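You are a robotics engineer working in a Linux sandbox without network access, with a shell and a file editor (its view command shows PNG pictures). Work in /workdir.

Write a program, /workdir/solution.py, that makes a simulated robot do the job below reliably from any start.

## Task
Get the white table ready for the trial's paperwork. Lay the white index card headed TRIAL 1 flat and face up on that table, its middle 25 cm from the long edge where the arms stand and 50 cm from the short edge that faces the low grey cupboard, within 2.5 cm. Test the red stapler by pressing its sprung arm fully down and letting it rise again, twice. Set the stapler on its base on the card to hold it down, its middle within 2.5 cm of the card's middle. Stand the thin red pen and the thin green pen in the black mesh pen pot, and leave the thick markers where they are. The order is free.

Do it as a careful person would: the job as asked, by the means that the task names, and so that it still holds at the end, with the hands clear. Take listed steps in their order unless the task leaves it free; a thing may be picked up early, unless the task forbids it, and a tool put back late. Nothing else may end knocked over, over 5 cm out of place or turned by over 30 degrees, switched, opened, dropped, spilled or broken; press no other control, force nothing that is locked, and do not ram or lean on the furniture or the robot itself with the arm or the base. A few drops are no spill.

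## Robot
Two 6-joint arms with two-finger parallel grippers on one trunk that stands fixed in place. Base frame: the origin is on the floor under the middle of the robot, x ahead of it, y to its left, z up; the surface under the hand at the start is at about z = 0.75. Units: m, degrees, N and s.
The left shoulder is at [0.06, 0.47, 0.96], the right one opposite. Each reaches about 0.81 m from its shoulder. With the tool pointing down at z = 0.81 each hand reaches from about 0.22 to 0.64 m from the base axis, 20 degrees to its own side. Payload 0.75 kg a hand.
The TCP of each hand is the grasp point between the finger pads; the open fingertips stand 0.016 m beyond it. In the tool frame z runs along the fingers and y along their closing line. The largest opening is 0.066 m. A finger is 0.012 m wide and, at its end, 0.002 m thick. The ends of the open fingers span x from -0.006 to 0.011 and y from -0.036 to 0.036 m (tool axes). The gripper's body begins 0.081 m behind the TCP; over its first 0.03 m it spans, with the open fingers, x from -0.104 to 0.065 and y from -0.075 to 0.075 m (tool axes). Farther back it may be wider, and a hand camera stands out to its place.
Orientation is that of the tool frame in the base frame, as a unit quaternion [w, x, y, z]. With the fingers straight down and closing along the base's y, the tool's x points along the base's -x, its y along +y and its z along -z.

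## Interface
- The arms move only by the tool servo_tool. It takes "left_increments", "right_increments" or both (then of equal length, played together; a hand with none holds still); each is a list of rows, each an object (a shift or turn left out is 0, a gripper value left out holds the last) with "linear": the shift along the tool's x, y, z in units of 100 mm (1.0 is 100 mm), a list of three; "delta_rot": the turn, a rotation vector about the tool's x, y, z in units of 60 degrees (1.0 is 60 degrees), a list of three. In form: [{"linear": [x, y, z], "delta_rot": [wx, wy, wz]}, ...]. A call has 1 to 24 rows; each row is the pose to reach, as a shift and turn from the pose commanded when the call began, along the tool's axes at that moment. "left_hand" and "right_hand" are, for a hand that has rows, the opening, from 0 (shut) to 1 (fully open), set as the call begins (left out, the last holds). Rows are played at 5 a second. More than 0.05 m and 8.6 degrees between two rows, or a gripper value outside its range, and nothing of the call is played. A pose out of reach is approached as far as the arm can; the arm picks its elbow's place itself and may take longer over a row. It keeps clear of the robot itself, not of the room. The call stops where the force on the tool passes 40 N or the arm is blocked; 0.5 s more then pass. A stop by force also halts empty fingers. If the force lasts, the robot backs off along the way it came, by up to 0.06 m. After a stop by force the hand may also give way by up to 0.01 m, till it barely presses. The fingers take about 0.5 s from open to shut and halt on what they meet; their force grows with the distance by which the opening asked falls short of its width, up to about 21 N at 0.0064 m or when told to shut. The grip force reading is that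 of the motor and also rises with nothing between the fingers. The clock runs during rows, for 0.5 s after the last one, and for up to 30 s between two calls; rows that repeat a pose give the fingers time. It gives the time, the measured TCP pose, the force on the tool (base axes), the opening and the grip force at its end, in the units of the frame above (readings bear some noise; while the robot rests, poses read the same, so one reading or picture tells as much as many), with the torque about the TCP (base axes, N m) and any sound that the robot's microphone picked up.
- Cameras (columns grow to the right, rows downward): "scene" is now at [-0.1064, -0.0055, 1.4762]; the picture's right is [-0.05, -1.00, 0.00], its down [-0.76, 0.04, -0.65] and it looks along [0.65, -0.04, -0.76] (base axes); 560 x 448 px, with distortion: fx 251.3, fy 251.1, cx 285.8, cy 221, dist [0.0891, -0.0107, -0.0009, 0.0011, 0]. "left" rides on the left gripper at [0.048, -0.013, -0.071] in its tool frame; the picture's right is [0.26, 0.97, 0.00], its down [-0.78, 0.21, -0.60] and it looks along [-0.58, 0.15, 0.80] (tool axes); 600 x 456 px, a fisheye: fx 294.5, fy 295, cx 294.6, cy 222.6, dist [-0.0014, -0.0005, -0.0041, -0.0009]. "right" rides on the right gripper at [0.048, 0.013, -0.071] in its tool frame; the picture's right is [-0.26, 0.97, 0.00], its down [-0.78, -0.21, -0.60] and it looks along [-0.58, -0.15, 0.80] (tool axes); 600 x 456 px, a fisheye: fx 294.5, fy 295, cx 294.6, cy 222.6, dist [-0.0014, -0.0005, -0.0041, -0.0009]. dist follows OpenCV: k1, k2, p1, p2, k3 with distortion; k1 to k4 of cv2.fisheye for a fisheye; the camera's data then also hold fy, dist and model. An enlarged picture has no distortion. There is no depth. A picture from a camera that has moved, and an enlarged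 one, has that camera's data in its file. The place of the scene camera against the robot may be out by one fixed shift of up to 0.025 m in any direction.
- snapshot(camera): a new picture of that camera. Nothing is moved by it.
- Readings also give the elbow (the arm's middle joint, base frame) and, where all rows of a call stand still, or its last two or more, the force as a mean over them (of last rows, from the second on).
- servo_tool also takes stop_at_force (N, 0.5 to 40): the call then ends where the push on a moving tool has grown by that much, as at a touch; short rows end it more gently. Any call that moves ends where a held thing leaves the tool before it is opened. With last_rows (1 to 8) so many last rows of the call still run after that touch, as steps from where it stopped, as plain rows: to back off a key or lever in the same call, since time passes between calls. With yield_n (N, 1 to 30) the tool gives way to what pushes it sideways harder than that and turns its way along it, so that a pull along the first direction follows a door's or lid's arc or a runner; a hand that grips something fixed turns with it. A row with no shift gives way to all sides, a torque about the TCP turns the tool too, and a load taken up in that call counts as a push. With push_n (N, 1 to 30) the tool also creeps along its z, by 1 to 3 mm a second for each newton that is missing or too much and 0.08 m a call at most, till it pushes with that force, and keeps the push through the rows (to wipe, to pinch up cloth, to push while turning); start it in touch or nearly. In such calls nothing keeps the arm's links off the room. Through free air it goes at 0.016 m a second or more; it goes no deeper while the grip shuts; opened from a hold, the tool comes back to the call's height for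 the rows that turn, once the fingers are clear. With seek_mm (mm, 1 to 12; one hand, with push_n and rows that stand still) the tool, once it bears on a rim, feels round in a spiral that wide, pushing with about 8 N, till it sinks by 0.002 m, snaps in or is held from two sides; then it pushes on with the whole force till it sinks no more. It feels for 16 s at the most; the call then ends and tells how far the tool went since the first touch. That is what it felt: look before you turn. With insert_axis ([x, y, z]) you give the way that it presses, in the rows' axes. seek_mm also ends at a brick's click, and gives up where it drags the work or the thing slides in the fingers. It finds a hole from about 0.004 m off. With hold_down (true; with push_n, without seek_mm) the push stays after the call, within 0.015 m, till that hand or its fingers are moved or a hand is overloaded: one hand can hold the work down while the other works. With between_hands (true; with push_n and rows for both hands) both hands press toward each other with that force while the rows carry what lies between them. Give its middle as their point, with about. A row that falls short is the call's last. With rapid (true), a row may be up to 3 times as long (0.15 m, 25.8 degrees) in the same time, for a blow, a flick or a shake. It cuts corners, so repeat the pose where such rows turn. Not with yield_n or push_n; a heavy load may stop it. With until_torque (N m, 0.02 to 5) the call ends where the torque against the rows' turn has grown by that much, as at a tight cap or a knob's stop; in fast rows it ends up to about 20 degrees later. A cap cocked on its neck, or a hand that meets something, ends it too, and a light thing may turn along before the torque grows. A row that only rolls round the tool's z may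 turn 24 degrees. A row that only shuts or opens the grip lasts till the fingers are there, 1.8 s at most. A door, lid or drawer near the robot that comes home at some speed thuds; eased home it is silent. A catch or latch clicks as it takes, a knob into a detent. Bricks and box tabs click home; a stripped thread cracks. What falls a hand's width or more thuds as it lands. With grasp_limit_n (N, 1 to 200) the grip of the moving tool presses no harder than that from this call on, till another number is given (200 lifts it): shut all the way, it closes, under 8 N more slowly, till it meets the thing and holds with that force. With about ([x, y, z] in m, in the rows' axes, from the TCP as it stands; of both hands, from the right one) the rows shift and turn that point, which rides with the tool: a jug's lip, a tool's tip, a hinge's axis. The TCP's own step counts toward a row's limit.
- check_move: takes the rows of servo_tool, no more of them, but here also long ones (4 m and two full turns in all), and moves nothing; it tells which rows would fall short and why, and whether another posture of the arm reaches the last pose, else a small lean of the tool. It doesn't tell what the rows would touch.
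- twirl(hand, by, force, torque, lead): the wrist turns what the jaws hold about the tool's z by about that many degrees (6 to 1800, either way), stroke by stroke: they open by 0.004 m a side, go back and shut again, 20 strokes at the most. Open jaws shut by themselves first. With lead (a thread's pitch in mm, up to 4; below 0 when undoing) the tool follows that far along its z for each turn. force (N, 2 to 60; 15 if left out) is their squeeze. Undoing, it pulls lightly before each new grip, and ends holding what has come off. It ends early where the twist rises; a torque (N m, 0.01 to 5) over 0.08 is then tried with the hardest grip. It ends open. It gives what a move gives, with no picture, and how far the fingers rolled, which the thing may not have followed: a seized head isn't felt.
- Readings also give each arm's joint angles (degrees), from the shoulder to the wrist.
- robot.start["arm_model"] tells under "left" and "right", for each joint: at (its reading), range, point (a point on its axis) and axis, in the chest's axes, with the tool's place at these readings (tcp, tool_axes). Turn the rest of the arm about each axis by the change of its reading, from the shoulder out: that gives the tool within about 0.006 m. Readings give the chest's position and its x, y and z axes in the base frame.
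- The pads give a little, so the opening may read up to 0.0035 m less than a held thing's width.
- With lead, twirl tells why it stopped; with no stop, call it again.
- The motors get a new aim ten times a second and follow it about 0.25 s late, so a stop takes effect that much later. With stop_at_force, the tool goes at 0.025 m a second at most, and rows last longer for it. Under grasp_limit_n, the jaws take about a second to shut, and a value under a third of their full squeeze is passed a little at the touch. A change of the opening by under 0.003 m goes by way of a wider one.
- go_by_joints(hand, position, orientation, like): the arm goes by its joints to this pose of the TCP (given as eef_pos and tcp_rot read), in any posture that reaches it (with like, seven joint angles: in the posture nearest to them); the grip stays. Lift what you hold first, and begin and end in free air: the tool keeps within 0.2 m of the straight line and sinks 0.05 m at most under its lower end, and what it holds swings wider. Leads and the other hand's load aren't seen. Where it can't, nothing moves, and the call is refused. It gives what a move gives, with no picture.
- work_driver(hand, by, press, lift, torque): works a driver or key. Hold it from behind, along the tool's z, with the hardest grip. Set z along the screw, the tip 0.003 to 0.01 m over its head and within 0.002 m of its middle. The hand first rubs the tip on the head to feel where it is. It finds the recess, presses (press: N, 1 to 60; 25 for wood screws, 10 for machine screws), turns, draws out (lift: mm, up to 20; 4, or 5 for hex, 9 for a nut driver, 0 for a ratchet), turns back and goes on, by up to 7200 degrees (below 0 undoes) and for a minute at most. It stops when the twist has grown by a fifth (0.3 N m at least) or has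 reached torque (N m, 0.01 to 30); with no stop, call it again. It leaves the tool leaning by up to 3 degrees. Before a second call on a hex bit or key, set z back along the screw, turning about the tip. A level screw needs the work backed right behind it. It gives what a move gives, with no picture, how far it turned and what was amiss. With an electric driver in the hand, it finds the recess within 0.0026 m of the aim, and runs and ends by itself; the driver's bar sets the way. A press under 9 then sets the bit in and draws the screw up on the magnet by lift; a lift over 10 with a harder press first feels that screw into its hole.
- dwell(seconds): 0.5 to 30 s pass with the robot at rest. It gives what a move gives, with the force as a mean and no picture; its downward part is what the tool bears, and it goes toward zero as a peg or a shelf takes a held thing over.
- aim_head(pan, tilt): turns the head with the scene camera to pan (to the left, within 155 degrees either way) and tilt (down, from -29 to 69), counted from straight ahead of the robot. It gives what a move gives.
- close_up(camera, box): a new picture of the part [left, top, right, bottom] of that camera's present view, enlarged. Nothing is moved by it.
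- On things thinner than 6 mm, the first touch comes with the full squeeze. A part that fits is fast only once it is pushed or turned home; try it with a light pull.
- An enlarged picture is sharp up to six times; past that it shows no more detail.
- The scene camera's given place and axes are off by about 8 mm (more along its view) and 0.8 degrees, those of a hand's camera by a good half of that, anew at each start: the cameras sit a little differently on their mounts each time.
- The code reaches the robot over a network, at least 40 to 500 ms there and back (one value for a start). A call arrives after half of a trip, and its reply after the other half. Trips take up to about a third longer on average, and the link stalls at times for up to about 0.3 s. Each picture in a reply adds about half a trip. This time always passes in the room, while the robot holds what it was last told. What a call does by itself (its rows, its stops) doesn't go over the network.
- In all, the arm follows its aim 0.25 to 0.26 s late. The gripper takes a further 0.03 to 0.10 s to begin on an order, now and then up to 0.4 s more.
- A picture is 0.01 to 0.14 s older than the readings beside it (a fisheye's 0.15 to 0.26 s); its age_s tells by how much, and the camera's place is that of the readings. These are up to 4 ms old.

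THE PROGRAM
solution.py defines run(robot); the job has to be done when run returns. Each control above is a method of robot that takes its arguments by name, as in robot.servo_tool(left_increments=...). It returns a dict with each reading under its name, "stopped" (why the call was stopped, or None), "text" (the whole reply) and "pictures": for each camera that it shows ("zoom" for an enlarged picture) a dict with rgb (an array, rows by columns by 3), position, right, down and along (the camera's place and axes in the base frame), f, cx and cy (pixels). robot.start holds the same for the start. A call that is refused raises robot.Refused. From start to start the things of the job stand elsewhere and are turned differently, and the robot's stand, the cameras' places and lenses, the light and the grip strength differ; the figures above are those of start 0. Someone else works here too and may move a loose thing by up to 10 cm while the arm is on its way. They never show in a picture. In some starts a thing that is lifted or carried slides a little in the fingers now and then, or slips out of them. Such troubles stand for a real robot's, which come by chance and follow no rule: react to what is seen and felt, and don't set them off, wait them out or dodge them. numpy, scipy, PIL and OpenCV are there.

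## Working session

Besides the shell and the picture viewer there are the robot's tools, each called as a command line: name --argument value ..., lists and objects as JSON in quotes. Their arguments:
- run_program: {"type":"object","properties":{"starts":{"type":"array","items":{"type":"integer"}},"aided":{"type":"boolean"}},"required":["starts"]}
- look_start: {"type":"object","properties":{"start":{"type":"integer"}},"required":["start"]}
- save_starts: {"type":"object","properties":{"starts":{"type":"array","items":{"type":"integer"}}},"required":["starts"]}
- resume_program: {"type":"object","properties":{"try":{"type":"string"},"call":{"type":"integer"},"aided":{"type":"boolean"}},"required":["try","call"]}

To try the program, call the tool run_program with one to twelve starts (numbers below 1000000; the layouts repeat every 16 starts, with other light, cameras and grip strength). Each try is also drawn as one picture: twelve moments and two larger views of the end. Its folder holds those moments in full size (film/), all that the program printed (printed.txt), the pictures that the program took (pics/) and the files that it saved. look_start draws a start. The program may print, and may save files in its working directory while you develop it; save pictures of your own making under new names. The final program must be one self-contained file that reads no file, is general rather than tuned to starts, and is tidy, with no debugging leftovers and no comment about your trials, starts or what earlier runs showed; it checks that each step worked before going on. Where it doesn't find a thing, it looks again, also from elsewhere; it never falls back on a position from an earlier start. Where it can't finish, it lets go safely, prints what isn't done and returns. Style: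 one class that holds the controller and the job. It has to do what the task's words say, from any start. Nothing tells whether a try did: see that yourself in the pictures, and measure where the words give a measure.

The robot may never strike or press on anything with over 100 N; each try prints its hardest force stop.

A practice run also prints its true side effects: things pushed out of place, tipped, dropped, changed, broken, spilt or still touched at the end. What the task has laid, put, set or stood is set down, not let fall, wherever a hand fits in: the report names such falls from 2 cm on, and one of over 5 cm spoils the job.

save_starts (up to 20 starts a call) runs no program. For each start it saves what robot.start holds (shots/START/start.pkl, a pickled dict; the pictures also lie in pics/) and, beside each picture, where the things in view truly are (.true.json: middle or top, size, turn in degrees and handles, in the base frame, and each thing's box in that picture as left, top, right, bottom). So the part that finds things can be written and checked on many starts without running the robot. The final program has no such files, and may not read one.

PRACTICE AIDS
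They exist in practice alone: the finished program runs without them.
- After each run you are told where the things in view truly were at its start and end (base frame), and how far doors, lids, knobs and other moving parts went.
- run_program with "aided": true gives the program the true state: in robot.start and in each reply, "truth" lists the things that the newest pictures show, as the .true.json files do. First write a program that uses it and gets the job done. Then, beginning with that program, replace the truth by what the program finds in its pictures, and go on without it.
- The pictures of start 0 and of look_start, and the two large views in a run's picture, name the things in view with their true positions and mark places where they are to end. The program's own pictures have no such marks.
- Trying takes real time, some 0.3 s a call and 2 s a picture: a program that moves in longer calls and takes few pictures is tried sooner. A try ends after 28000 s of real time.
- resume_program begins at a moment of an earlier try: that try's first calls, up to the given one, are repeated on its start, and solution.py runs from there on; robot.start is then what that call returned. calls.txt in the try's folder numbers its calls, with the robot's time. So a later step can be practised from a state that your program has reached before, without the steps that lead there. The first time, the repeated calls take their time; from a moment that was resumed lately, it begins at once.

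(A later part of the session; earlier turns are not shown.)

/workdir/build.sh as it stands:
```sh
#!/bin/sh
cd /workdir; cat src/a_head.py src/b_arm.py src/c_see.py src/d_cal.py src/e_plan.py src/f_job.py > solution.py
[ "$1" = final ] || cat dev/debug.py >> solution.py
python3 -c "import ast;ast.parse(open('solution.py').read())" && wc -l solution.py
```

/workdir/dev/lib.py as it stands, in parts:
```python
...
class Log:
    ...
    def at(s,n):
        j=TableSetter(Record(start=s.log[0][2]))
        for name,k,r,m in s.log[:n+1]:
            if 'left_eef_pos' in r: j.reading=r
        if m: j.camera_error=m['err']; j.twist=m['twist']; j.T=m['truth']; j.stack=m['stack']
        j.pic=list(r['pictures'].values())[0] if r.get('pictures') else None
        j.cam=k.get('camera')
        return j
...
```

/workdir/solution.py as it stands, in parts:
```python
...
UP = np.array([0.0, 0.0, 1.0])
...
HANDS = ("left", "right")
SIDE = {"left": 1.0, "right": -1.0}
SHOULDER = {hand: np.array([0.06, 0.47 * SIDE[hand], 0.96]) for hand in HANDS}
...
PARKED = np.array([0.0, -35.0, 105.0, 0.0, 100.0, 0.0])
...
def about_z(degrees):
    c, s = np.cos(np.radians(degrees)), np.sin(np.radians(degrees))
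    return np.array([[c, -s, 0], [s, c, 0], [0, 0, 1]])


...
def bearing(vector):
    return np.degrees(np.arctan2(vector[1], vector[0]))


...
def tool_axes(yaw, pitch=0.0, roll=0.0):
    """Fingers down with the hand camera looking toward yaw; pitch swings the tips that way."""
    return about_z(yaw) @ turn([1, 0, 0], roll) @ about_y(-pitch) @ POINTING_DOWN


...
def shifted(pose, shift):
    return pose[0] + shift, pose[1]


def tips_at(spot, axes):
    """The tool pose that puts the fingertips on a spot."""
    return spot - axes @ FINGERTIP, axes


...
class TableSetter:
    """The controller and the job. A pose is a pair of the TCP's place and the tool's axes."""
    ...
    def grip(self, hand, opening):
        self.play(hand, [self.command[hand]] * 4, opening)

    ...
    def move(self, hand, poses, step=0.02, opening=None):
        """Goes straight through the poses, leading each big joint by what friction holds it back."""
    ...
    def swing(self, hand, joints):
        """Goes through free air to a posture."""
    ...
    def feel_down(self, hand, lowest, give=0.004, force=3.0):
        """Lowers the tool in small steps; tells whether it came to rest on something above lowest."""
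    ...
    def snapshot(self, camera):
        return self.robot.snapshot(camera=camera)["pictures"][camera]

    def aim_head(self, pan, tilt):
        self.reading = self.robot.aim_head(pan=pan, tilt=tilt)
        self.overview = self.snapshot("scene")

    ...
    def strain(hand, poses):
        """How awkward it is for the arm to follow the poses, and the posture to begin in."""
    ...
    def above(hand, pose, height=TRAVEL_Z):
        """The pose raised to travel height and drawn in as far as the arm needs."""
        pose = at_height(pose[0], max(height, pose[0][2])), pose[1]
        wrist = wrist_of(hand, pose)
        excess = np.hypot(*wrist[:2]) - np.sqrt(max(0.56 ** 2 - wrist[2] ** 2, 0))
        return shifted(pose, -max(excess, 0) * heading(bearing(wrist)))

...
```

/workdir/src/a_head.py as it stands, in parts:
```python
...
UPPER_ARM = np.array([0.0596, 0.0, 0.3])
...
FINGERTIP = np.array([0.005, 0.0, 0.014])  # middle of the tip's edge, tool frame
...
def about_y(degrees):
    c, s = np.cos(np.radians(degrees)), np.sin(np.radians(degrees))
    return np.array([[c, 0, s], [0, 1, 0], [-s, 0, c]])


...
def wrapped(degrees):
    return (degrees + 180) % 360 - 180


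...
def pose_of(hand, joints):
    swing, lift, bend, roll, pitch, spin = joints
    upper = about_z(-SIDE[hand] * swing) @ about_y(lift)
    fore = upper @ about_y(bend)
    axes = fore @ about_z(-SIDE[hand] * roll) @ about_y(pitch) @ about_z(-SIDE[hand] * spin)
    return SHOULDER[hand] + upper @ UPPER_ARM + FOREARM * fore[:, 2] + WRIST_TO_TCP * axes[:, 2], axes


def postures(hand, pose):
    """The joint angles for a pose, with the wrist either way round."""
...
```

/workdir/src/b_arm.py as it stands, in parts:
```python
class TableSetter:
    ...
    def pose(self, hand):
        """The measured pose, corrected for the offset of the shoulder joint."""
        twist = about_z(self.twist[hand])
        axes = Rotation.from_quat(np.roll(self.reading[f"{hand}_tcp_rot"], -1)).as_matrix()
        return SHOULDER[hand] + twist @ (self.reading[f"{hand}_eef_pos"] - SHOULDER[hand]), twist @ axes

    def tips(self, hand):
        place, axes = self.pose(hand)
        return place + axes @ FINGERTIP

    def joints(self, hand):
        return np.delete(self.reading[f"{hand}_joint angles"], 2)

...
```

View /workdir/dev/a.png

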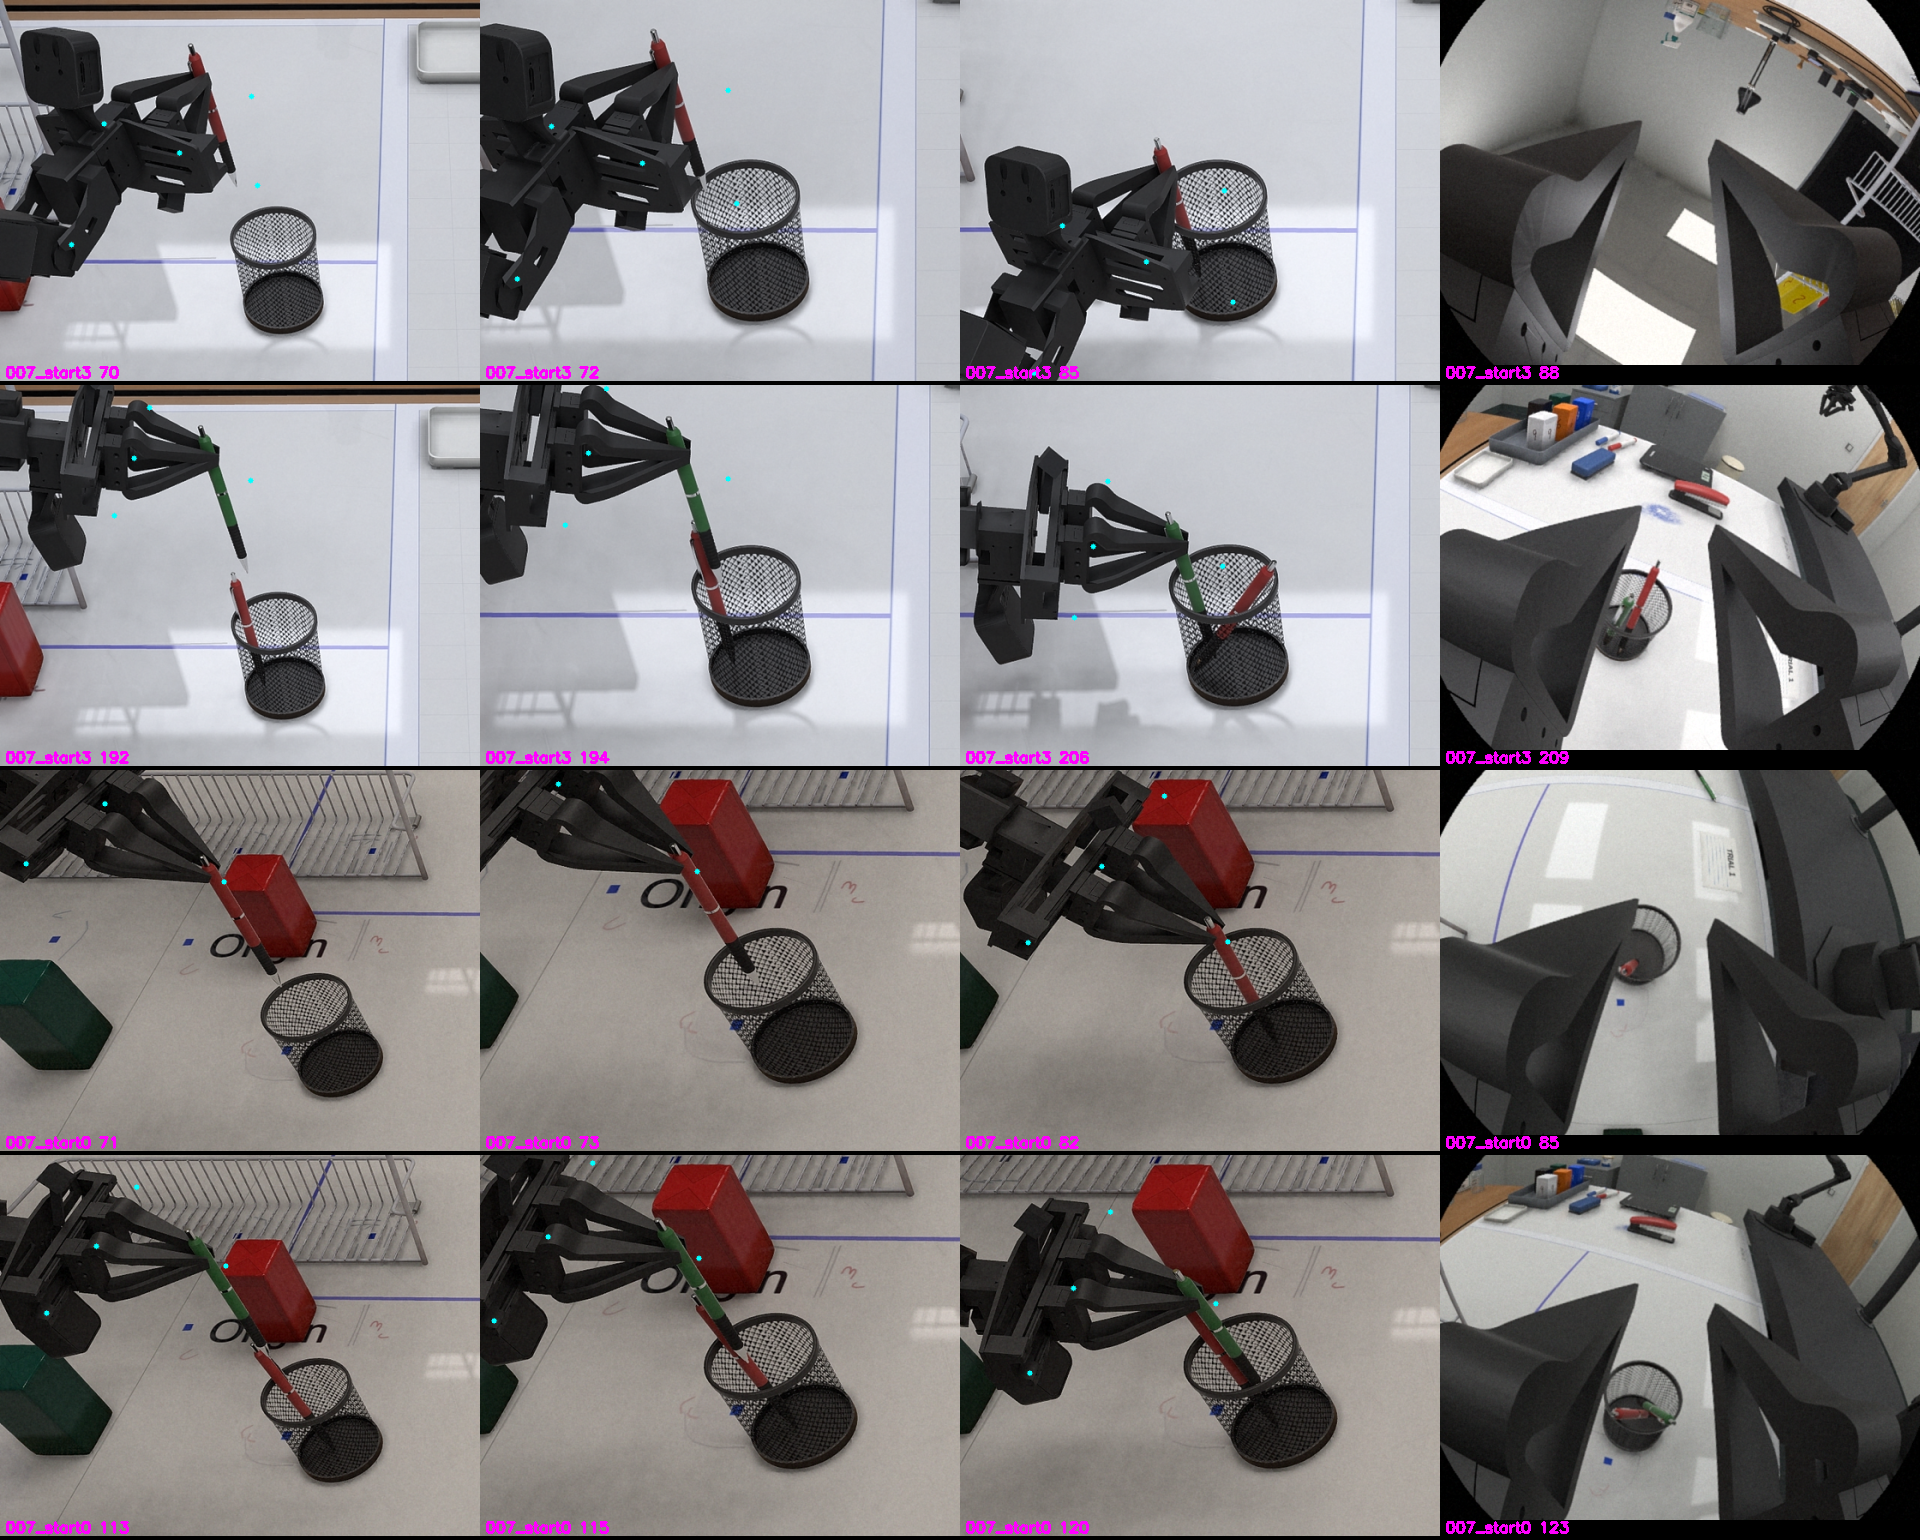

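```bash
cd /workdir && ./build.sh && cat >> solution.py <<'EOF'

def _exp(self):
    rng=np.random.default_rng(1); T=self.robot.truth
    for h in HANDS: self.swing(h,PARKED)
    self.reading=self.robot.aim_head(pan=0,tilt=45); self.snapshot('scene')
    for h,c in (('left','red'),('right','green')):
        t=T[c]; at=np.array([*t['centre'][:2],.753]); best=(np.inf,)
        for end,pitch in product((0,180),(0,15,30)):
            g=tips_at(at,tool_axes(t['yaw']+end,pitch)); s,q=self.strain(h,[self.above(h,g),g])
            if s<best[0]: best=(s,q,g)
        s,q,g=best
        self.swing(h,q); self.move(h,[shifted(g,.05*UP)],opening=.04); self.move(h,[shifted(g,.015*UP)],.01)
        self.feel_down(h,.735,.002); self.grip(h,0); self.move(h,[self.above(h,g,1.05)])
        n=0
        while n<36:
            p=np.array([rng.uniform(.3,.55),SIDE[h]*rng.uniform(-.05,.35),rng.uniform(1.0,1.1)])
            az=bearing(p-SHOULDER[h]); ax=tool_axes(az+rng.uniform(-70,70),rng.uniform(-10,80))@about_z(rng.uniform(-150,150))
            s,q=self.strain(h,[(p,ax)])
            if s>4: continue
            try: self.swing(h,q)
            except (self.robot.Refused,RuntimeError): continue
            self.reading=self.robot.dwell(seconds=.5); n+=1
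        self.swing(h,PARKED)
TableSetter.run=_exp
EOF
```

```text
1175 solution.py
```

run_program --starts '[3,0,2,10]' --aided true

```text
start 3: the program ran to its end; ended at 192 s after 109 calls; force stops 1, the hardest at 40 N; side effects: pen was dropped, not set down; picture: runs/008_start3/film.png
truly, at the start (base frame, m): trial card middle [0.28, 0.14, 0.751], turned 90.0 degrees; work table top [0.43, 0.31, 0.75], turned 0.0 degrees; stapler arm middle [0.503, -0.214, 0.791], turned to -0.0 degrees (shut 0.0, open 9.0); stapler middle [0.502, -0.214, 0.766], turned 0.0 degrees; pen middle [0.396, 0.205, 0.755], turned 128.0 degrees; pen pot middle [0.572, 0.154, 0.799], turned 61.0 degrees; pen middle [0.293, -0.284, 0.755], turned -128.0 degrees
truly, at the end (base frame, m): trial card middle [0.28, 0.14, 0.751], turned 90.0 degrees; work table top [0.43, 0.31, 0.75], turned 0.0 degrees; stapler arm middle [0.503, -0.214, 0.791], turned to -0.0 degrees (shut 0.0, open 9.0); stapler middle [0.502, -0.214, 0.766], turned 0.0 degrees; pen middle [0.459, 0.294, 0.754], turned 139.0 degrees; pen pot middle [0.572, 0.154, 0.799], turned 61.0 degrees; pen middle [0.297, -0.287, 0.755], turned -129.0 degrees; kitchen scale tare button middle [0.494, -0.425, 0.769], slid to -0.0 (shut 0.0, open 0.002); kitchen scale middle [0.58, -0.37, 0.759], turned -90.0 degrees; block middle [0.432, 0.622, 0.803], turned 1.0 degrees
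truly, parts that move: stapler arm turns from 0 (shut) to 9 (open) degrees: -0 at the start, -0 to -0 on the way, -0 at the end; kitchen scale tare button slides from 0 (shut) to 2 (open) mm: -0 at the start, -0 to -0 on the way, -0 at the end
y", line 274, in play
    self.arrived(hand, batch[-1])
    ~~~~~~~~~~~~^^^^^^^^^^^^^^^^^
  File "solution.py", line 280, in arrived
    raise RuntimeError(f"the {hand} arm was stopped: {stopped}")
RuntimeError: the right arm was stopped: stopped in row 1 (right hand): the force on the tool passed its limit at 40 N (the readings are from after the stop); the commanded pose is now the measured one

start 0: the program ran to its end; ended at 354 s after 214 calls; force stops 0; side effects: pen is still touched; pen is still touched; picture: runs/008_start0/film.png
truly, at the start (base frame, m): trial card middle [0.268, 0.23, 0.751], turned 90.0 degrees; work table top [0.43, 0.31, 0.75], turned 0.0 degrees; stapler arm middle [0.517, -0.121, 0.791], turned to -0.0 degrees (shut 0.0, open 9.0); stapler middle [0.516, -0.121, 0.766], turned 0.0 degrees; pen middle [0.523, 0.147, 0.755], turned -104.0 degrees; pen pot middle [0.412, 0.42, 0.799], turned 66.0 degrees; pen middle [0.286, -0.001, 0.755], turned -71.0 degrees
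truly, at the end (base frame, m): trial card middle [0.268, 0.23, 0.751], turned 90.0 degrees; work table top [0.43, 0.31, 0.75], turned 0.0 degrees; stapler arm middle [0.517, -0.121, 0.791], turned to -0.0 degrees (shut 0.0, open 9.0); stapler middle [0.516, -0.121, 0.766], turned 0.0 degrees; pen middle [0.251, 0.464, 1.131], turned 3.0 degrees; pen pot middle [0.412, 0.42, 0.799], turned 66.0 degrees; pen middle [0.252, -0.469, 1.129], turned 180.0 degrees; kitchen scale tare button middle [0.494, -0.425, 0.769], slid to -0.0 (shut 0.0, open 0.002)
truly, parts that move: stapler arm turns from 0 (shut) to 9 (open) degrees: -0 at the start, -0 to -0 on the way, -0 at the end; kitchen scale tare button slides from 0 (shut) to 2 (open) mm: -0 at the start, -0 to -0 on the way, -0 at the end

start 2: the program ran to its end; ended at 313 s after 211 calls; force stops 0; side effects: pen is still touched; pen is still touched; picture: runs/008_start2/film.png
truly, at the start (base frame, m): trial card middle [0.3, 0.178, 0.751], turned 90.0 degrees; work table top [0.38, 0.31, 0.75], turned 0.0 degrees; stapler arm middle [0.53, -0.043, 0.791], turned to -0.0 degrees (shut 0.0, open 9.0); stapler middle [0.529, -0.043, 0.766], turned 0.0 degrees; pen middle [0.461, 0.202, 0.755], turned 26.0 degrees; pen pot middle [0.42, 0.368, 0.799], turned 148.0 degrees; pen middle [0.302, -0.235, 0.755], turned 56.0 degrees; block middle [0.543, 0.517, 0.802], turned 0.0 degrees; kitchen scale middle [0.53, -0.37, 0.759], turned -90.0 degrees
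truly, at the end (base frame, m): trial card middle [0.3, 0.178, 0.751], turned 90.0 degrees; work table top [0.38, 0.31, 0.75], turned 0.0 degrees; stapler arm middle [0.53, -0.043, 0.791], turned to -0.0 degrees (shut 0.0, open 9.0); stapler middle [0.529, -0.043, 0.766], turned 0.0 degrees; pen middle [0.252, 0.467, 1.131], turned -1.0 degrees; pen pot middle [0.42, 0.368, 0.799], turned 148.0 degrees; pen middle [0.259, -0.471, 1.13], turned -3.0 degrees; kitchen scale tare button middle [0.444, -0.425, 0.769], slid to -0.0 (shut 0.0, open 0.002); block middle [0.382, 0.69, 0.803], turned 1.0 degrees
truly, parts that move: stapler arm turns from 0 (shut) to 9 (open) degrees: -0 at the start, -0 to -0 on the way, -0 at the end; kitchen scale tare button slides from 0 (shut) to 2 (open) mm: -0 at the start, -0 to -0 on the way, -0 at the end

start 10: the program ran to its end; ended at 200 s after 106 calls; force stops 1, the hardest at 70 N; side effects: none; picture: runs/008_start10/film.png
truly, at the start (base frame, m): trial card middle [0.215, 0.154, 0.751], turned 90.0 degrees; work table top [0.43, 0.26, 0.75], turned 0.0 degrees; stapler arm middle [0.421, -0.179, 0.791], turned to -0.0 degrees (shut 0.0, open 9.0); stapler middle [0.42, -0.179, 0.766], turned 0.0 degrees; pen middle [0.351, 0.143, 0.755], turned 149.0 degrees; pen pot middle [0.548, 0.244, 0.799], turned 77.0 degrees; pen middle [0.292, -0.289, 0.755], turned 128.0 degrees
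truly, at the end (base frame, m): trial card middle [0.215, 0.154, 0.751], turned 90.0 degrees; work table top [0.43, 0.26, 0.75], turned 0.0 degrees; stapler arm middle [0.421, -0.179, 0.791], turned to -0.0 degrees (shut 0.0, open 9.0); stapler middle [0.42, -0.179, 0.766], turned 0.0 degrees; pen middle [0.389, 0.187, 0.755], turned 108.0 degrees; pen pot middle [0.548, 0.244, 0.799], turned 77.0 degrees; pen middle [0.289, -0.291, 0.754], turned 128.0 degrees; kitchen scale tare button middle [0.494, -0.475, 0.769], slid to -0.0 (shut 0.0, open 0.002); kitchen scale middle [0.58, -0.42, 0.759], turned -90.0 degrees; block middle [0.398, 0.607, 0.803], turned 1.0 degrees
truly, parts that move: stapler arm turns from 0 (shut) to 9 (open) degrees: -0 at the start, -0 to -0 on the way, -0 at the end; kitchen scale tare button slides from 0 (shut) to 2 (open) mm: -0 at the start, -0 to -0 on the way, -0 at the end
y", line 274, in play
    self.arrived(hand, batch[-1])
    ~~~~~~~~~~~~^^^^^^^^^^^^^^^^^
  File "solution.py", line 280, in arrived
    raise RuntimeError(f"the {hand} arm was stopped: {stopped}")
RuntimeError: the right arm was stopped: stopped in row 1 (right hand): the force on the tool passed its limit at 70 N (the readings are from after the stop); the commanded pose is now the measured one
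```

```bash
cd /workdir && grep -v '~' runs/008_start10/out.txt | grep -B12 -m1 'stopped in' | cut -c1-150; for s in 3 10; do echo; sed -n '7,75p' runs/008_start$s/out.txt | cut -c1-130 | grep -v nudge | head -42; done
```

```text
   #90 190s move r tips [ 292.9 -289.7  802.7] F [2.1, 1.8, 6.0] w 0.0399 q  
        move err [ 0.9 -0.7 -0.3] lag [ 0.4  1.   0.  -0.3  0.1 -0.1]
   #91 192s move r tips [ 291.8 -289.4  769. ] F [4.7, 1.7, 6.2] w 0.0399 q  
        move err [-0.2 -0.4  1. ] lag [ 0.4  1.   0.  -0.3 -0.1 -0.2]
> feel_down right 0.735 0.002
   #92 193s nudge r tips [ 290.8 -289.5  765.6] F [2.7, 1.3, 5.4] w 0.0399 q  
   #93 194s nudge r tips [ 290.7 -289.5  762.4] F [2.3, -0.2, 7.1] w 0.0399 q  
   #94 195s nudge r tips [ 290.2 -290.   758.1] F [0.1, -0.5, 5.9] w 0.0399 q  
   #95 196s nudge r tips [ 290.6 -289.7  755.7] F [0.3, 0.9, 7.1] w 0.0399 q  
   #96 198s nudge r tips [ 290.4 -289.8  752.7] F [1.2, -0.5, 7.2] w 0.0399 q  
   #97 199s nudge r tips [ 290.7 -289.7  752.7] F [-1.7, -2.2, 17.2] w 0.0405 q  
< feel_down True 0.0s
   #98 200s grip r tips [ 287.4 -289.5  753. ] F [4.0, 2.8, 1.2] w 0.0307 q  stopped in row 1 (right hand): the force on the tool passed its limit at 

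   #1 2s swing l tips [ 254.3  468.9 1128.5] F [9.2, -1.9, 6.6] w 0.066 q [  0 -34 105   0 100   0] 
   #2 4s swing r tips [ 254.8 -469.8 1128.4] F [9.2, 1.0, 7.7] w 0.066 q [  0 -34 105   0 100   0] 
   #4 pic scene
   #5 8s swing l tips [393.1 209.  942. ] F [-11.5, 9.0, -0.7] w 0.066 q [ 38  17  88   0  77 -13] 
   #6 10s move l tips [395.5 206.8 801.5] F [1.2, -1.7, 6.0] w 0.0401 q  
        move err [-0.4  1.7 -1.5] lag [ 0.4  1.1  0.5 -0.3  0.3 -0.1]
   #7 12s move l tips [394.2 205.3 769.3] F [0.7, 0.6, 6.0] w 0.0401 q  
        move err [-1.7  0.2  1.2] lag [ 0.4  1.1  0.5 -0.2  0.3 -0.1]
> feel_down left 0.735 0.002
< feel_down True 0.0s
   #15 22s grip l tips [401.1 211.6 752.3] F [-2.4, 11.8, 14.3] w 0.0088 q  
        ~ red [0.398, 0.209, 0.756] 137.0 tilt 18 [0.748, 0.763]
   #16 26s move l tips [ 391.5  206.6 1027.9] F [0.9, -1.0, -8.3] w 0.0088 q  
        ~ red [0.384, 0.201, 1.032] 133.0 tilt 16 [1.024, 1.04]
        move err [-4.   1.2 -8.3] lag [ 0.4  2.3  0.5 -0.   0.3 -0.1]
   #17 28s swing l tips [429.7 326.1 990.7] F [7.4, -5.4, 1.6] w 0.0088 q [ 30   4  97 -17  75  98] 
        ~ red [0.422, 0.317, 0.992] -109.0 tilt 14 [0.975, 1.009]
   #19 33s swing l tips [ 503.8  104.9 1034.8] F [-21.9, 6.6, -4.4] w 0.0088 q [ 22  36  56  57  83 -99] 
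        ~ red [0.511, 0.112, 1.048] 65.0 tilt 64 [0.984, 1.112]
   #21 38s swing l tips [ 378.5  264.5 1000.1] F [7.7, -5.9, -3.4] w 0.0088 q [32  5 92  0 83 22] 
        ~ red [0.371, 0.257, 1.005] 176.0 tilt 14 [0.997, 1.014]
        ~ red [0.37, 0.258, 1.006] 176.0 tilt 14 [0.997, 1.014]
   REFUSED go_by_joints it found no way there; nothing moved
   #23 42s swing l tips [ 443.5   -3.3 1033.3] F [8.4, -15.7, 4.0] w 0.0088 q [ 62  31  59 -36  64 -68] 
        ~ red [0.435, -0.004, 1.033] 55.0 tilt 61 [1.003, 1.064]
   REFUSED go_by_joints it found no way there; nothing moved
   #25 45s swing l tips [ 458.2   48.9 1044.8] F [14.6, -18.2, 6.1] w 0.0088 q [ 48  21  68  -2  58 -74] 
        ~ red [0.455, 0.049, 1.053] 62.0 tilt 53 [1.03, 1.075]
   #27 48s swing l tips [ 341.8  279.5 1044.4] F [10.7, -7.8, 3.6] w 0.0088 q [ 38  -6  97  -5  85 -48] 
        ~ red [0.334, 0.273, 1.047] 99.0 tilt 24 [1.038, 1.057]
   #29 52s swing l tips [ 359.1  -18.  1067. ] F [-2.6, 17.7, -2.9] w 0.0088 q [ 77  24  77 -71  66 100] 
        ~ red [0.349, -0.016, 1.052] -162.0 tilt 59 [0.988, 1.115]
   REFUSED go_by_joints it found no way there; nothing moved
   #31 56s swing l tips [ 352.3  200.4 1049.6] F [7.9, -9.5, -0.1] w 0.0088 q [44  8 79 -4 94 72] 
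        ~ red [0.341, 0.19, 1.052] -147.0 tilt 17 [1.042, 1.062]
   REFUSED go_by_joints it found no way there; nothing moved
   #33 60s swing l tips [ 507.   290.3 1057.3] F [1.0, 0.4, 5.6] w 0.0088 q [  4   1 106  64  50   0] 
        ~ red [0.51, 0.303, 1.07] -144.0 tilt 44 [1.058, 1.081]
        ~ red [0.511, 0.304, 1.069] -144.0 tilt 44 [1.058, 1.08]
   REFUSED go_by_joints it found no way there; nothing moved
   #35 63s swing l tips [ 516.6  195.2 1063.1] F [-13.6, 6.0, -6.7] w 0.0088 q [24 11 81 22 55 55] 
        ~ red [0.514, 0.195, 1.076] -138.0 tilt 25 [1.058, 1.093]

   #1 2s swing l tips [ 253.3  468.6 1128.4] F [6.6, -1.6, 8.7] w 0.0659 q [  0 -34 105   0 100   0] 
   #2 4s swing r tips [ 254.4 -469.3 1129.2] F [7.5, 1.2, 5.9] w 0.0659 q [  0 -34 105   0 100   0] 
   #4 pic scene
   #5 8s swing l tips [348.9 147.2 940.8] F [-9.1, 11.8, -1.3] w 0.0659 q [48 18 85  0 78 17] 
   #6 11s move l tips [349.8 143.8 803.2] F [2.2, -1.2, 5.3] w 0.0399 q  
        move err [-1.1  0.8  0.2] lag [ 0.5  0.9  0.6 -0.1  0.3 -0.1]
   #7 13s move l tips [348.5 144.2 767.9] F [2.3, -2.7, 5.5] w 0.0399 q  
        move err [-2.4  1.2 -0.2] lag [ 0.5  0.9  0.6 -0.1  0.3  0. ]
> feel_down left 0.735 0.002
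< feel_down True 0.0s
   #13 21s grip l tips [345.9 141.4 753.8] F [-5.2, 3.7, 8.3] w 0.0086 q  
        ~ red [0.352, 0.144, 0.755] 148.0 tilt 6 [0.75, 0.761]
   #14 25s move l tips [ 349.   146.8 1024.9] F [0.2, -0.7, -7.5] w 0.0086 q  
        ~ red [0.354, 0.147, 1.027] 149.0 tilt 7 [1.019, 1.034]
        move err [ -1.5   3.4 -11.4] lag [ 0.2  2.2  0.9 -0.1  0.3  0. ]
   #15 27s swing l tips [429.2 325.7 986.1] F [12.9, -8.1, 0.6] w 0.0086 q [ 30   5  97 -17  75  98] 
        ~ red [0.43, 0.331, 0.99] -115.0 tilt 19 [0.962, 1.019]
   #17 33s swing l tips [ 504.2  104.7 1033.7] F [-22.0, 7.2, -4.1] w 0.0086 q [ 22  37  56  57  83 -98] 
        ~ red [0.504, 0.104, 1.034] 56.0 tilt 57 [0.972, 1.096]
   #19 37s swing l tips [ 378.1  265.3 1000.8] F [5.1, -3.9, -4.6] w 0.0086 q [32  5 92  0 83 22] 
        ~ red [0.382, 0.268, 1.001] 169.0 tilt 1 [0.996, 1.007]
   REFUSED go_by_joints it found no way there; nothing moved
   #21 41s swing l tips [ 444.    -3.7 1026.7] F [11.3, -21.0, 2.7] w 0.0086 q [ 62  32  59 -36  64 -68] 
        ~ red [0.444, -0.005, 1.025] 49.0 tilt 43 [0.987, 1.063]
   REFUSED go_by_joints it found no way there; nothing moved
   #23 45s swing l tips [ 458.3   49.  1045.5] F [14.2, -16.2, 5.2] w 0.0086 q [ 48  21  68  -2  58 -74] 
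        ~ red [0.458, 0.047, 1.044] 56.0 tilt 33 [1.029, 1.059]
   #25 48s swing l tips [ 341.3  279.  1045.3] F [8.7, -9.0, 3.3] w 0.0086 q [ 38  -6  98  -5  84 -47] 
        ~ red [0.344, 0.278, 1.046] 94.0 tilt 7 [1.038, 1.054]
        ~ red [0.342, 0.279, 1.046] 94.0 tilt 7 [1.037, 1.054]
   #27 52s swing l tips [ 359.8  -17.7 1066. ] F [-3.9, 16.6, -2.0] w 0.0086 q [ 77  24  77 -70  66 100] 
        ~ red [0.361, -0.016, 1.069] -171.0 tilt 69 [1.0, 1.137]
   REFUSED go_by_joints it found no way there; nothing moved
   #29 56s swing l tips [ 352.   200.8 1050.2] F [5.9, -6.2, -1.4] w 0.0086 q [44  8 79 -4 94 72] 
        ~ red [0.354, 0.204, 1.049] -152.0 tilt 5 [1.04, 1.059]
   REFUSED go_by_joints it found no way there; nothing moved
   #31 60s swing l tips [ 507.6  289.8 1055.4] F [2.7, 0.3, 5.7] w 0.0086 q [  4   1 107  64  49   0] 
        ~ red [0.508, 0.289, 1.053] -150.0 tilt 58 [1.041, 1.064]
   REFUSED go_by_joints it found no way there; nothing moved
   #33 64s swing l tips [ 517.5  194.7 1062.3] F [-13.7, 6.5, -5.6] w 0.0086 q [24 11 81 22 55 55] 
        ~ red [0.518, 0.196, 1.059] -143.0 tilt 37 [1.05, 1.068]
   #35 67s swing l tips [ 478.4   -3.5 1018.8] F [0.0, 1.1, 5.6] w 0.0086 q [ 45  25  73  19  36 -12] 
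```

```bash
cd /workdir && cat > dev/t11.py <<'EOF'
exec(open('dev/lib.py').read())
np.set_printoptions(precision=1)
def frames(h,q):
    s=-SIDE[h]; A=about_z(s*q[0]); B=A@about_y(q[1]); C=B@about_y(q[2]); D=C@about_z(s*q[3]); E=D@about_y(q[4]); F=E@about_z(s*q[5])
    e=B@UPPER_ARM; w=e+.3*C[:,2]
    ax=[s*UP,A[:,1],A[:,1],s*C[:,2],D[:,1],s*E[:,2]]; org=[0*e,0*e,e,w,w,w]
    masses=[(1,.8,.6*e),(2,.8,e+.15*C[:,2]),(5,.8,w+F@[-.015,0,.09])]
    return np.array([sum(np.cross(c-org[i],[0,0,-9.8*m])@ax[i] for k,m,c in masses if k>=i) for i in range(6)])
for s in (3,0,2,10):
  L=Log(f'008_start{s}')
  for h,c in(('left','red'),('right','green')):
    D=[]
    for n,(name,k,r,m) in enumerate(L.log):
        if name=='dwell' and L.log[n-1][1].get('hand')==h and r[h+'_grip_width']>.005:
            j=L.at(n); ps=postures(h,j.pose(h)); q=ps[np.argmin(abs(wrapped(ps-j.joints(h))).sum(1))]
            pens=[t for t in r['truth'] if t['name']=='pen' and np.linalg.norm(t['centre']-j.tips(h))<.06]
            if pens: D.append((q,np.array(pens[0]['centre']),pens[0]['yaw'],frames(h,q)))
    if len(D)<8: print(s,h,len(D)); continue
    for mode in range(4):
        def f(x,show=False):
            R=[]
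            for q,c0,yaw,tau in D:
                dq=x[:6]*(mode>0)+(mode>1)*x[11:17]*np.tanh(tau/[1,5,3,.03,.03,.01])
                p,a=pose_of(h,q+dq); d=a@about_z(x[9])@about_y(x[10])@[1,0,0]
                R+=list((p+a@(FINGERTIP+x[6:9]/1000)-c0)*1000+(mode>2)*x[17:20])+[wrapped(2*(bearing(d)-yaw))/2*np.hypot(*d[:2])]
            return np.r_[R,x[:6]/5,x[6:9]/10,x[9:11]/20,x[11:17]/2,x[17:]/20]
        r=least_squares(f,np.zeros(20)); e=r.fun[:-20].reshape(-1,4)
        print(s,h,len(D),mode,'rms',np.sqrt((e**2).mean(0)),'off',r.x[:6],'inhand',r.x[6:11],'play',r.x[11:17],r.x[17:])
EOF
python3 dev/t11.py; for s in 3 10; do grep -v '~' runs/008_start$s/out.txt | grep 'swing l' | awk '{printf "%s:%s ", $1, $0~/w / ? gensub(/.* w ([0-9.]+).*/,"\\1",1) : ""}'; echo; done
```

```text
3 left 21 0 rms [6.3 4.9 6.6 1.5] off [0. 0. 0. 0. 0. 0.] inhand [ 0.8 -2.  -6.7 -6.4 -0. ] play [0. 0. 0. 0. 0. 0.] [0. 0. 0.]
3 left 21 1 rms [1.6 2.2 1.5 0.4] off [-1.  -0.7  1.2  4.6 -2.   0.2] inhand [ 2.6  0.4 -6.1 -3.8  1.9] play [0. 0. 0. 0. 0. 0.] [0. 0. 0.]
3 left 21 2 rms [1.5 2.  1.4 0.4] off [-1.  -0.3  5.3  4.7 -2.   0.2] inhand [ 2.4  0.6 -6.5 -3.8  1.8] play [-0.  -0.3 -5.1  0.1  0.4  0.1] [0. 0. 0.]
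3 left 21 3 rms [0.8 0.7 1.2 0.3] off [-1.3  2.3 -0.4  4.5 -2.1  0.2] inhand [ 3.8  0.7 -2.3 -3.5  2.4] play [ 0.  -1.8 -0.5 -0.   0.1  0.2] [-10.9   3.6   2.8]
3 right 0
0 left 36 0 rms [4.3 4.4 5.2 1.1] off [0. 0. 0. 0. 0. 0.] inhand [-0.5 -2.2 -5.8 -5.3 18. ] play [0. 0. 0. 0. 0. 0.] [0. 0. 0.]
0 left 36 1 rms [1.  1.7 1.3 0.4] off [-0.9 -0.8  1.   3.6 -1.7  0.2] inhand [-0.1 -1.1 -4.4 -3.3 19. ] play [0. 0. 0. 0. 0. 0.] [0. 0. 0.]
0 left 36 2 rms [0.9 1.7 1.  0.3] off [-0.9 -1.5  3.2  3.5 -1.7  0.2] inhand [ 0.1 -1.1 -4.1 -3.3 18.9] play [-0.   0.7 -2.5  0.  -0.1 -0.2] [0. 0. 0.]
0 left 36 3 rms [0.4 0.4 0.7 0.3] off [-1.2  0.1 -1.2  3.4 -2.1  0.2] inhand [ 0.7 -1.4 -1.2 -3.1 19.2] play [-0.  -0.3  1.3  0.  -0.  -0. ] [-7.6  3.1  0.5]
0 right 36 0 rms [1.3 2.2 0.8 0.4] off [0. 0. 0. 0. 0. 0.] inhand [ 0.9  2.  -1.5  0.4 13.9] play [0. 0. 0. 0. 0. 0.] [0. 0. 0.]
0 right 36 1 rms [0.6 0.9 0.6 0.3] off [ 0.3 -0.1  0.1 -0.  -0.5  0.1] inhand [ 0.6  1.4 -1.7  0.6 13.9] play [0. 0. 0. 0. 0. 0.] [0. 0. 0.]
0 right 36 2 rms [0.6 0.9 0.6 0.3] off [ 0.3 -0.2  1.1 -0.  -0.4  0.1] inhand [ 0.6  1.4 -1.6  0.6 13.8] play [-0.   0.2 -1.1  0.  -0.1 -0. ] [0. 0. 0.]
0 right 36 3 rms [0.4 0.3 0.5 0.3] off [ 0.   0.7 -0.7 -0.  -0.6  0.1] inhand [ 0.6  1.4 -0.7  0.4 13.9] play [ 0.  -0.5  0.5  0.  -0.  -0. ] [-3.7 -0.2  1.3]
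2 left 36 0 rms [1.4 1.9 1.6 0.4] off [0. 0. 0. 0. 0. 0.] inhand [-1.8 -1.6 -3.6  0.1 -0.6] play [0. 0. 0. 0. 0. 0.] [0. 0. 0.]
2 left 36 1 rms [0.5 0.7 0.7 0.3] off [-0.2 -0.2  0.4  1.  -0.7 -0. ] inhand [-1.6 -1.1 -3.8  0.5 -0.1] play [0. 0. 0. 0. 0. 0.] [0. 0. 0.]
2 left 36 2 rms [0.5 0.8 0.6 0.3] off [-0.2 -0.8  1.1  1.  -0.9 -0. ] inhand [-1.5 -1.1 -3.4  0.5  0. ] play [ 0.   0.6 -0.6 -0.   0.  -0. ] [0. 0. 0.]
2 left 36 3 rms [0.4 0.4 0.4 0.2] off [-0.3 -0.2 -0.7  0.9 -1.  -0. ] inhand [-1.3 -1.2 -2.2  0.7  0.1] play [-0.   0.2  1.  -0.   0.   0. ] [-3.2  1.1  0.3]
2 right 36 0 rms [2.5 5.2 2.1 0.7] off [0. 0. 0. 0. 0. 0.] inhand [-7.  -2.5 -1.9  3.3 -1.7] play [0. 0. 0. 0. 0. 0.] [0. 0. 0.]
2 right 36 1 rms [1.  1.5 1.1 0.3] off [-0.7  0.2 -0.6  0.6  1.7  0.1] inhand [-6.7 -1.1 -1.3  2.3 -1.9] play [0. 0. 0. 0. 0. 0.] [0. 0. 0.]
2 right 36 2 rms [0.8 1.5 0.8 0.3] off [-0.7  1.2 -2.6  0.5  1.8  0.1] inhand [-6.7 -1.1 -1.6  2.4 -1.6] play [-0.  -1.   2.2 -0.   0.1  0.2] [0. 0. 0.]
2 right 36 3 rms [0.4 0.5 0.8 0.3] off [-0.1 -0.1  0.2  0.6  2.   0.2] inhand [-6.5 -1.1 -2.8  2.9 -1.9] play [-0.  -0.1 -0.4  0.  -0.   0.1] [ 6.4 -1.6 -1.6]
10 left 17 0 rms [1.2 1.3 2.2 0.4] off [0. 0. 0. 0. 0. 0.] inhand [-1.1  1.4  1.5  0.6  1.2] play [0. 0. 0. 0. 0. 0.] [0. 0. 0.]
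10 left 17 1 rms [0.8 0.9 1.6 0.4] off [ 0.1  0.6 -0.8 -0.7  1.1 -0. ] inhand [-2.   1.3  0.2  0.3  0.3] play [0. 0. 0. 0. 0. 0.] [0. 0. 0.]
10 left 17 2 rms [0.7 0.9 1.4 0.4] off [ 0.1  1.6 -2.3 -0.6  1.3 -0.1] inhand [-1.9  1.4 -0.6  0.3 -0.1] play [-0.  -0.9  1.5 -0.1  0.1 -0.2] [0. 0. 0.]
10 left 17 3 rms [0.7 0.7 1.3 0.4] off [ 0.2  1.4 -0.7 -0.6  1.1 -0. ] inhand [-2.1  1.3 -0.9  0.2  0.2] play [-0.  -0.8  0.5 -0.1  0.1 -0. ] [ 2.1 -0.5  2.9]
10 right 0
#1:0.066 #5:0.066 #17:0.0088 #19:0.0088 #21:0.0088 #23:0.0088 #25:0.0088 #27:0.0088 #29:0.0088 #31:0.0088 #33:0.0088 #35:0.0088 #37:0.0088 #39:0.0088 #41:0.0088 #43:0.0088 #45:0.0088 #47:0.0088 #49:0.0088 #51:0.0088 #53:0.0088 #55:0.0088 #57:0.0088 #59:0.0 #60:0.0 #62:0.0 #64:0.0 #66:0.0 #68:0.0 #70:0.0 #72:0.0 #74:0.0 #76:0.0 #78:0.0 #80:0.0 #82:0.0 #84:0.0 #86:0.0 #88:0.0 #90:0.0 
#1:0.0659 #5:0.0659 #15:0.0086 #17:0.0086 #19:0.0086 #21:0.0086 #23:0.0086 #25:0.0086 #27:0.0086 #29:0.0086 #31:0.0086 #33:0.0086 #35:0.0086 #37:0.0086 #39:0.0086 #41:0.0086 #43:0.0086 #45:0.0086 #47:0.0086 #49:0.0 #50:0.0 #52:0.0 #54:0.0 #56:0.0 #58:0.0 #60:0.0 #62:0.0 #64:0.0 #66:0.0 #68:0.0 #70:0.0 #72:0.0 #74:0.0 #76:0.0 #78:0.0 #80:0.0 #82:0.0 #84:0.0 #86:0.0 #88:0.0 
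```

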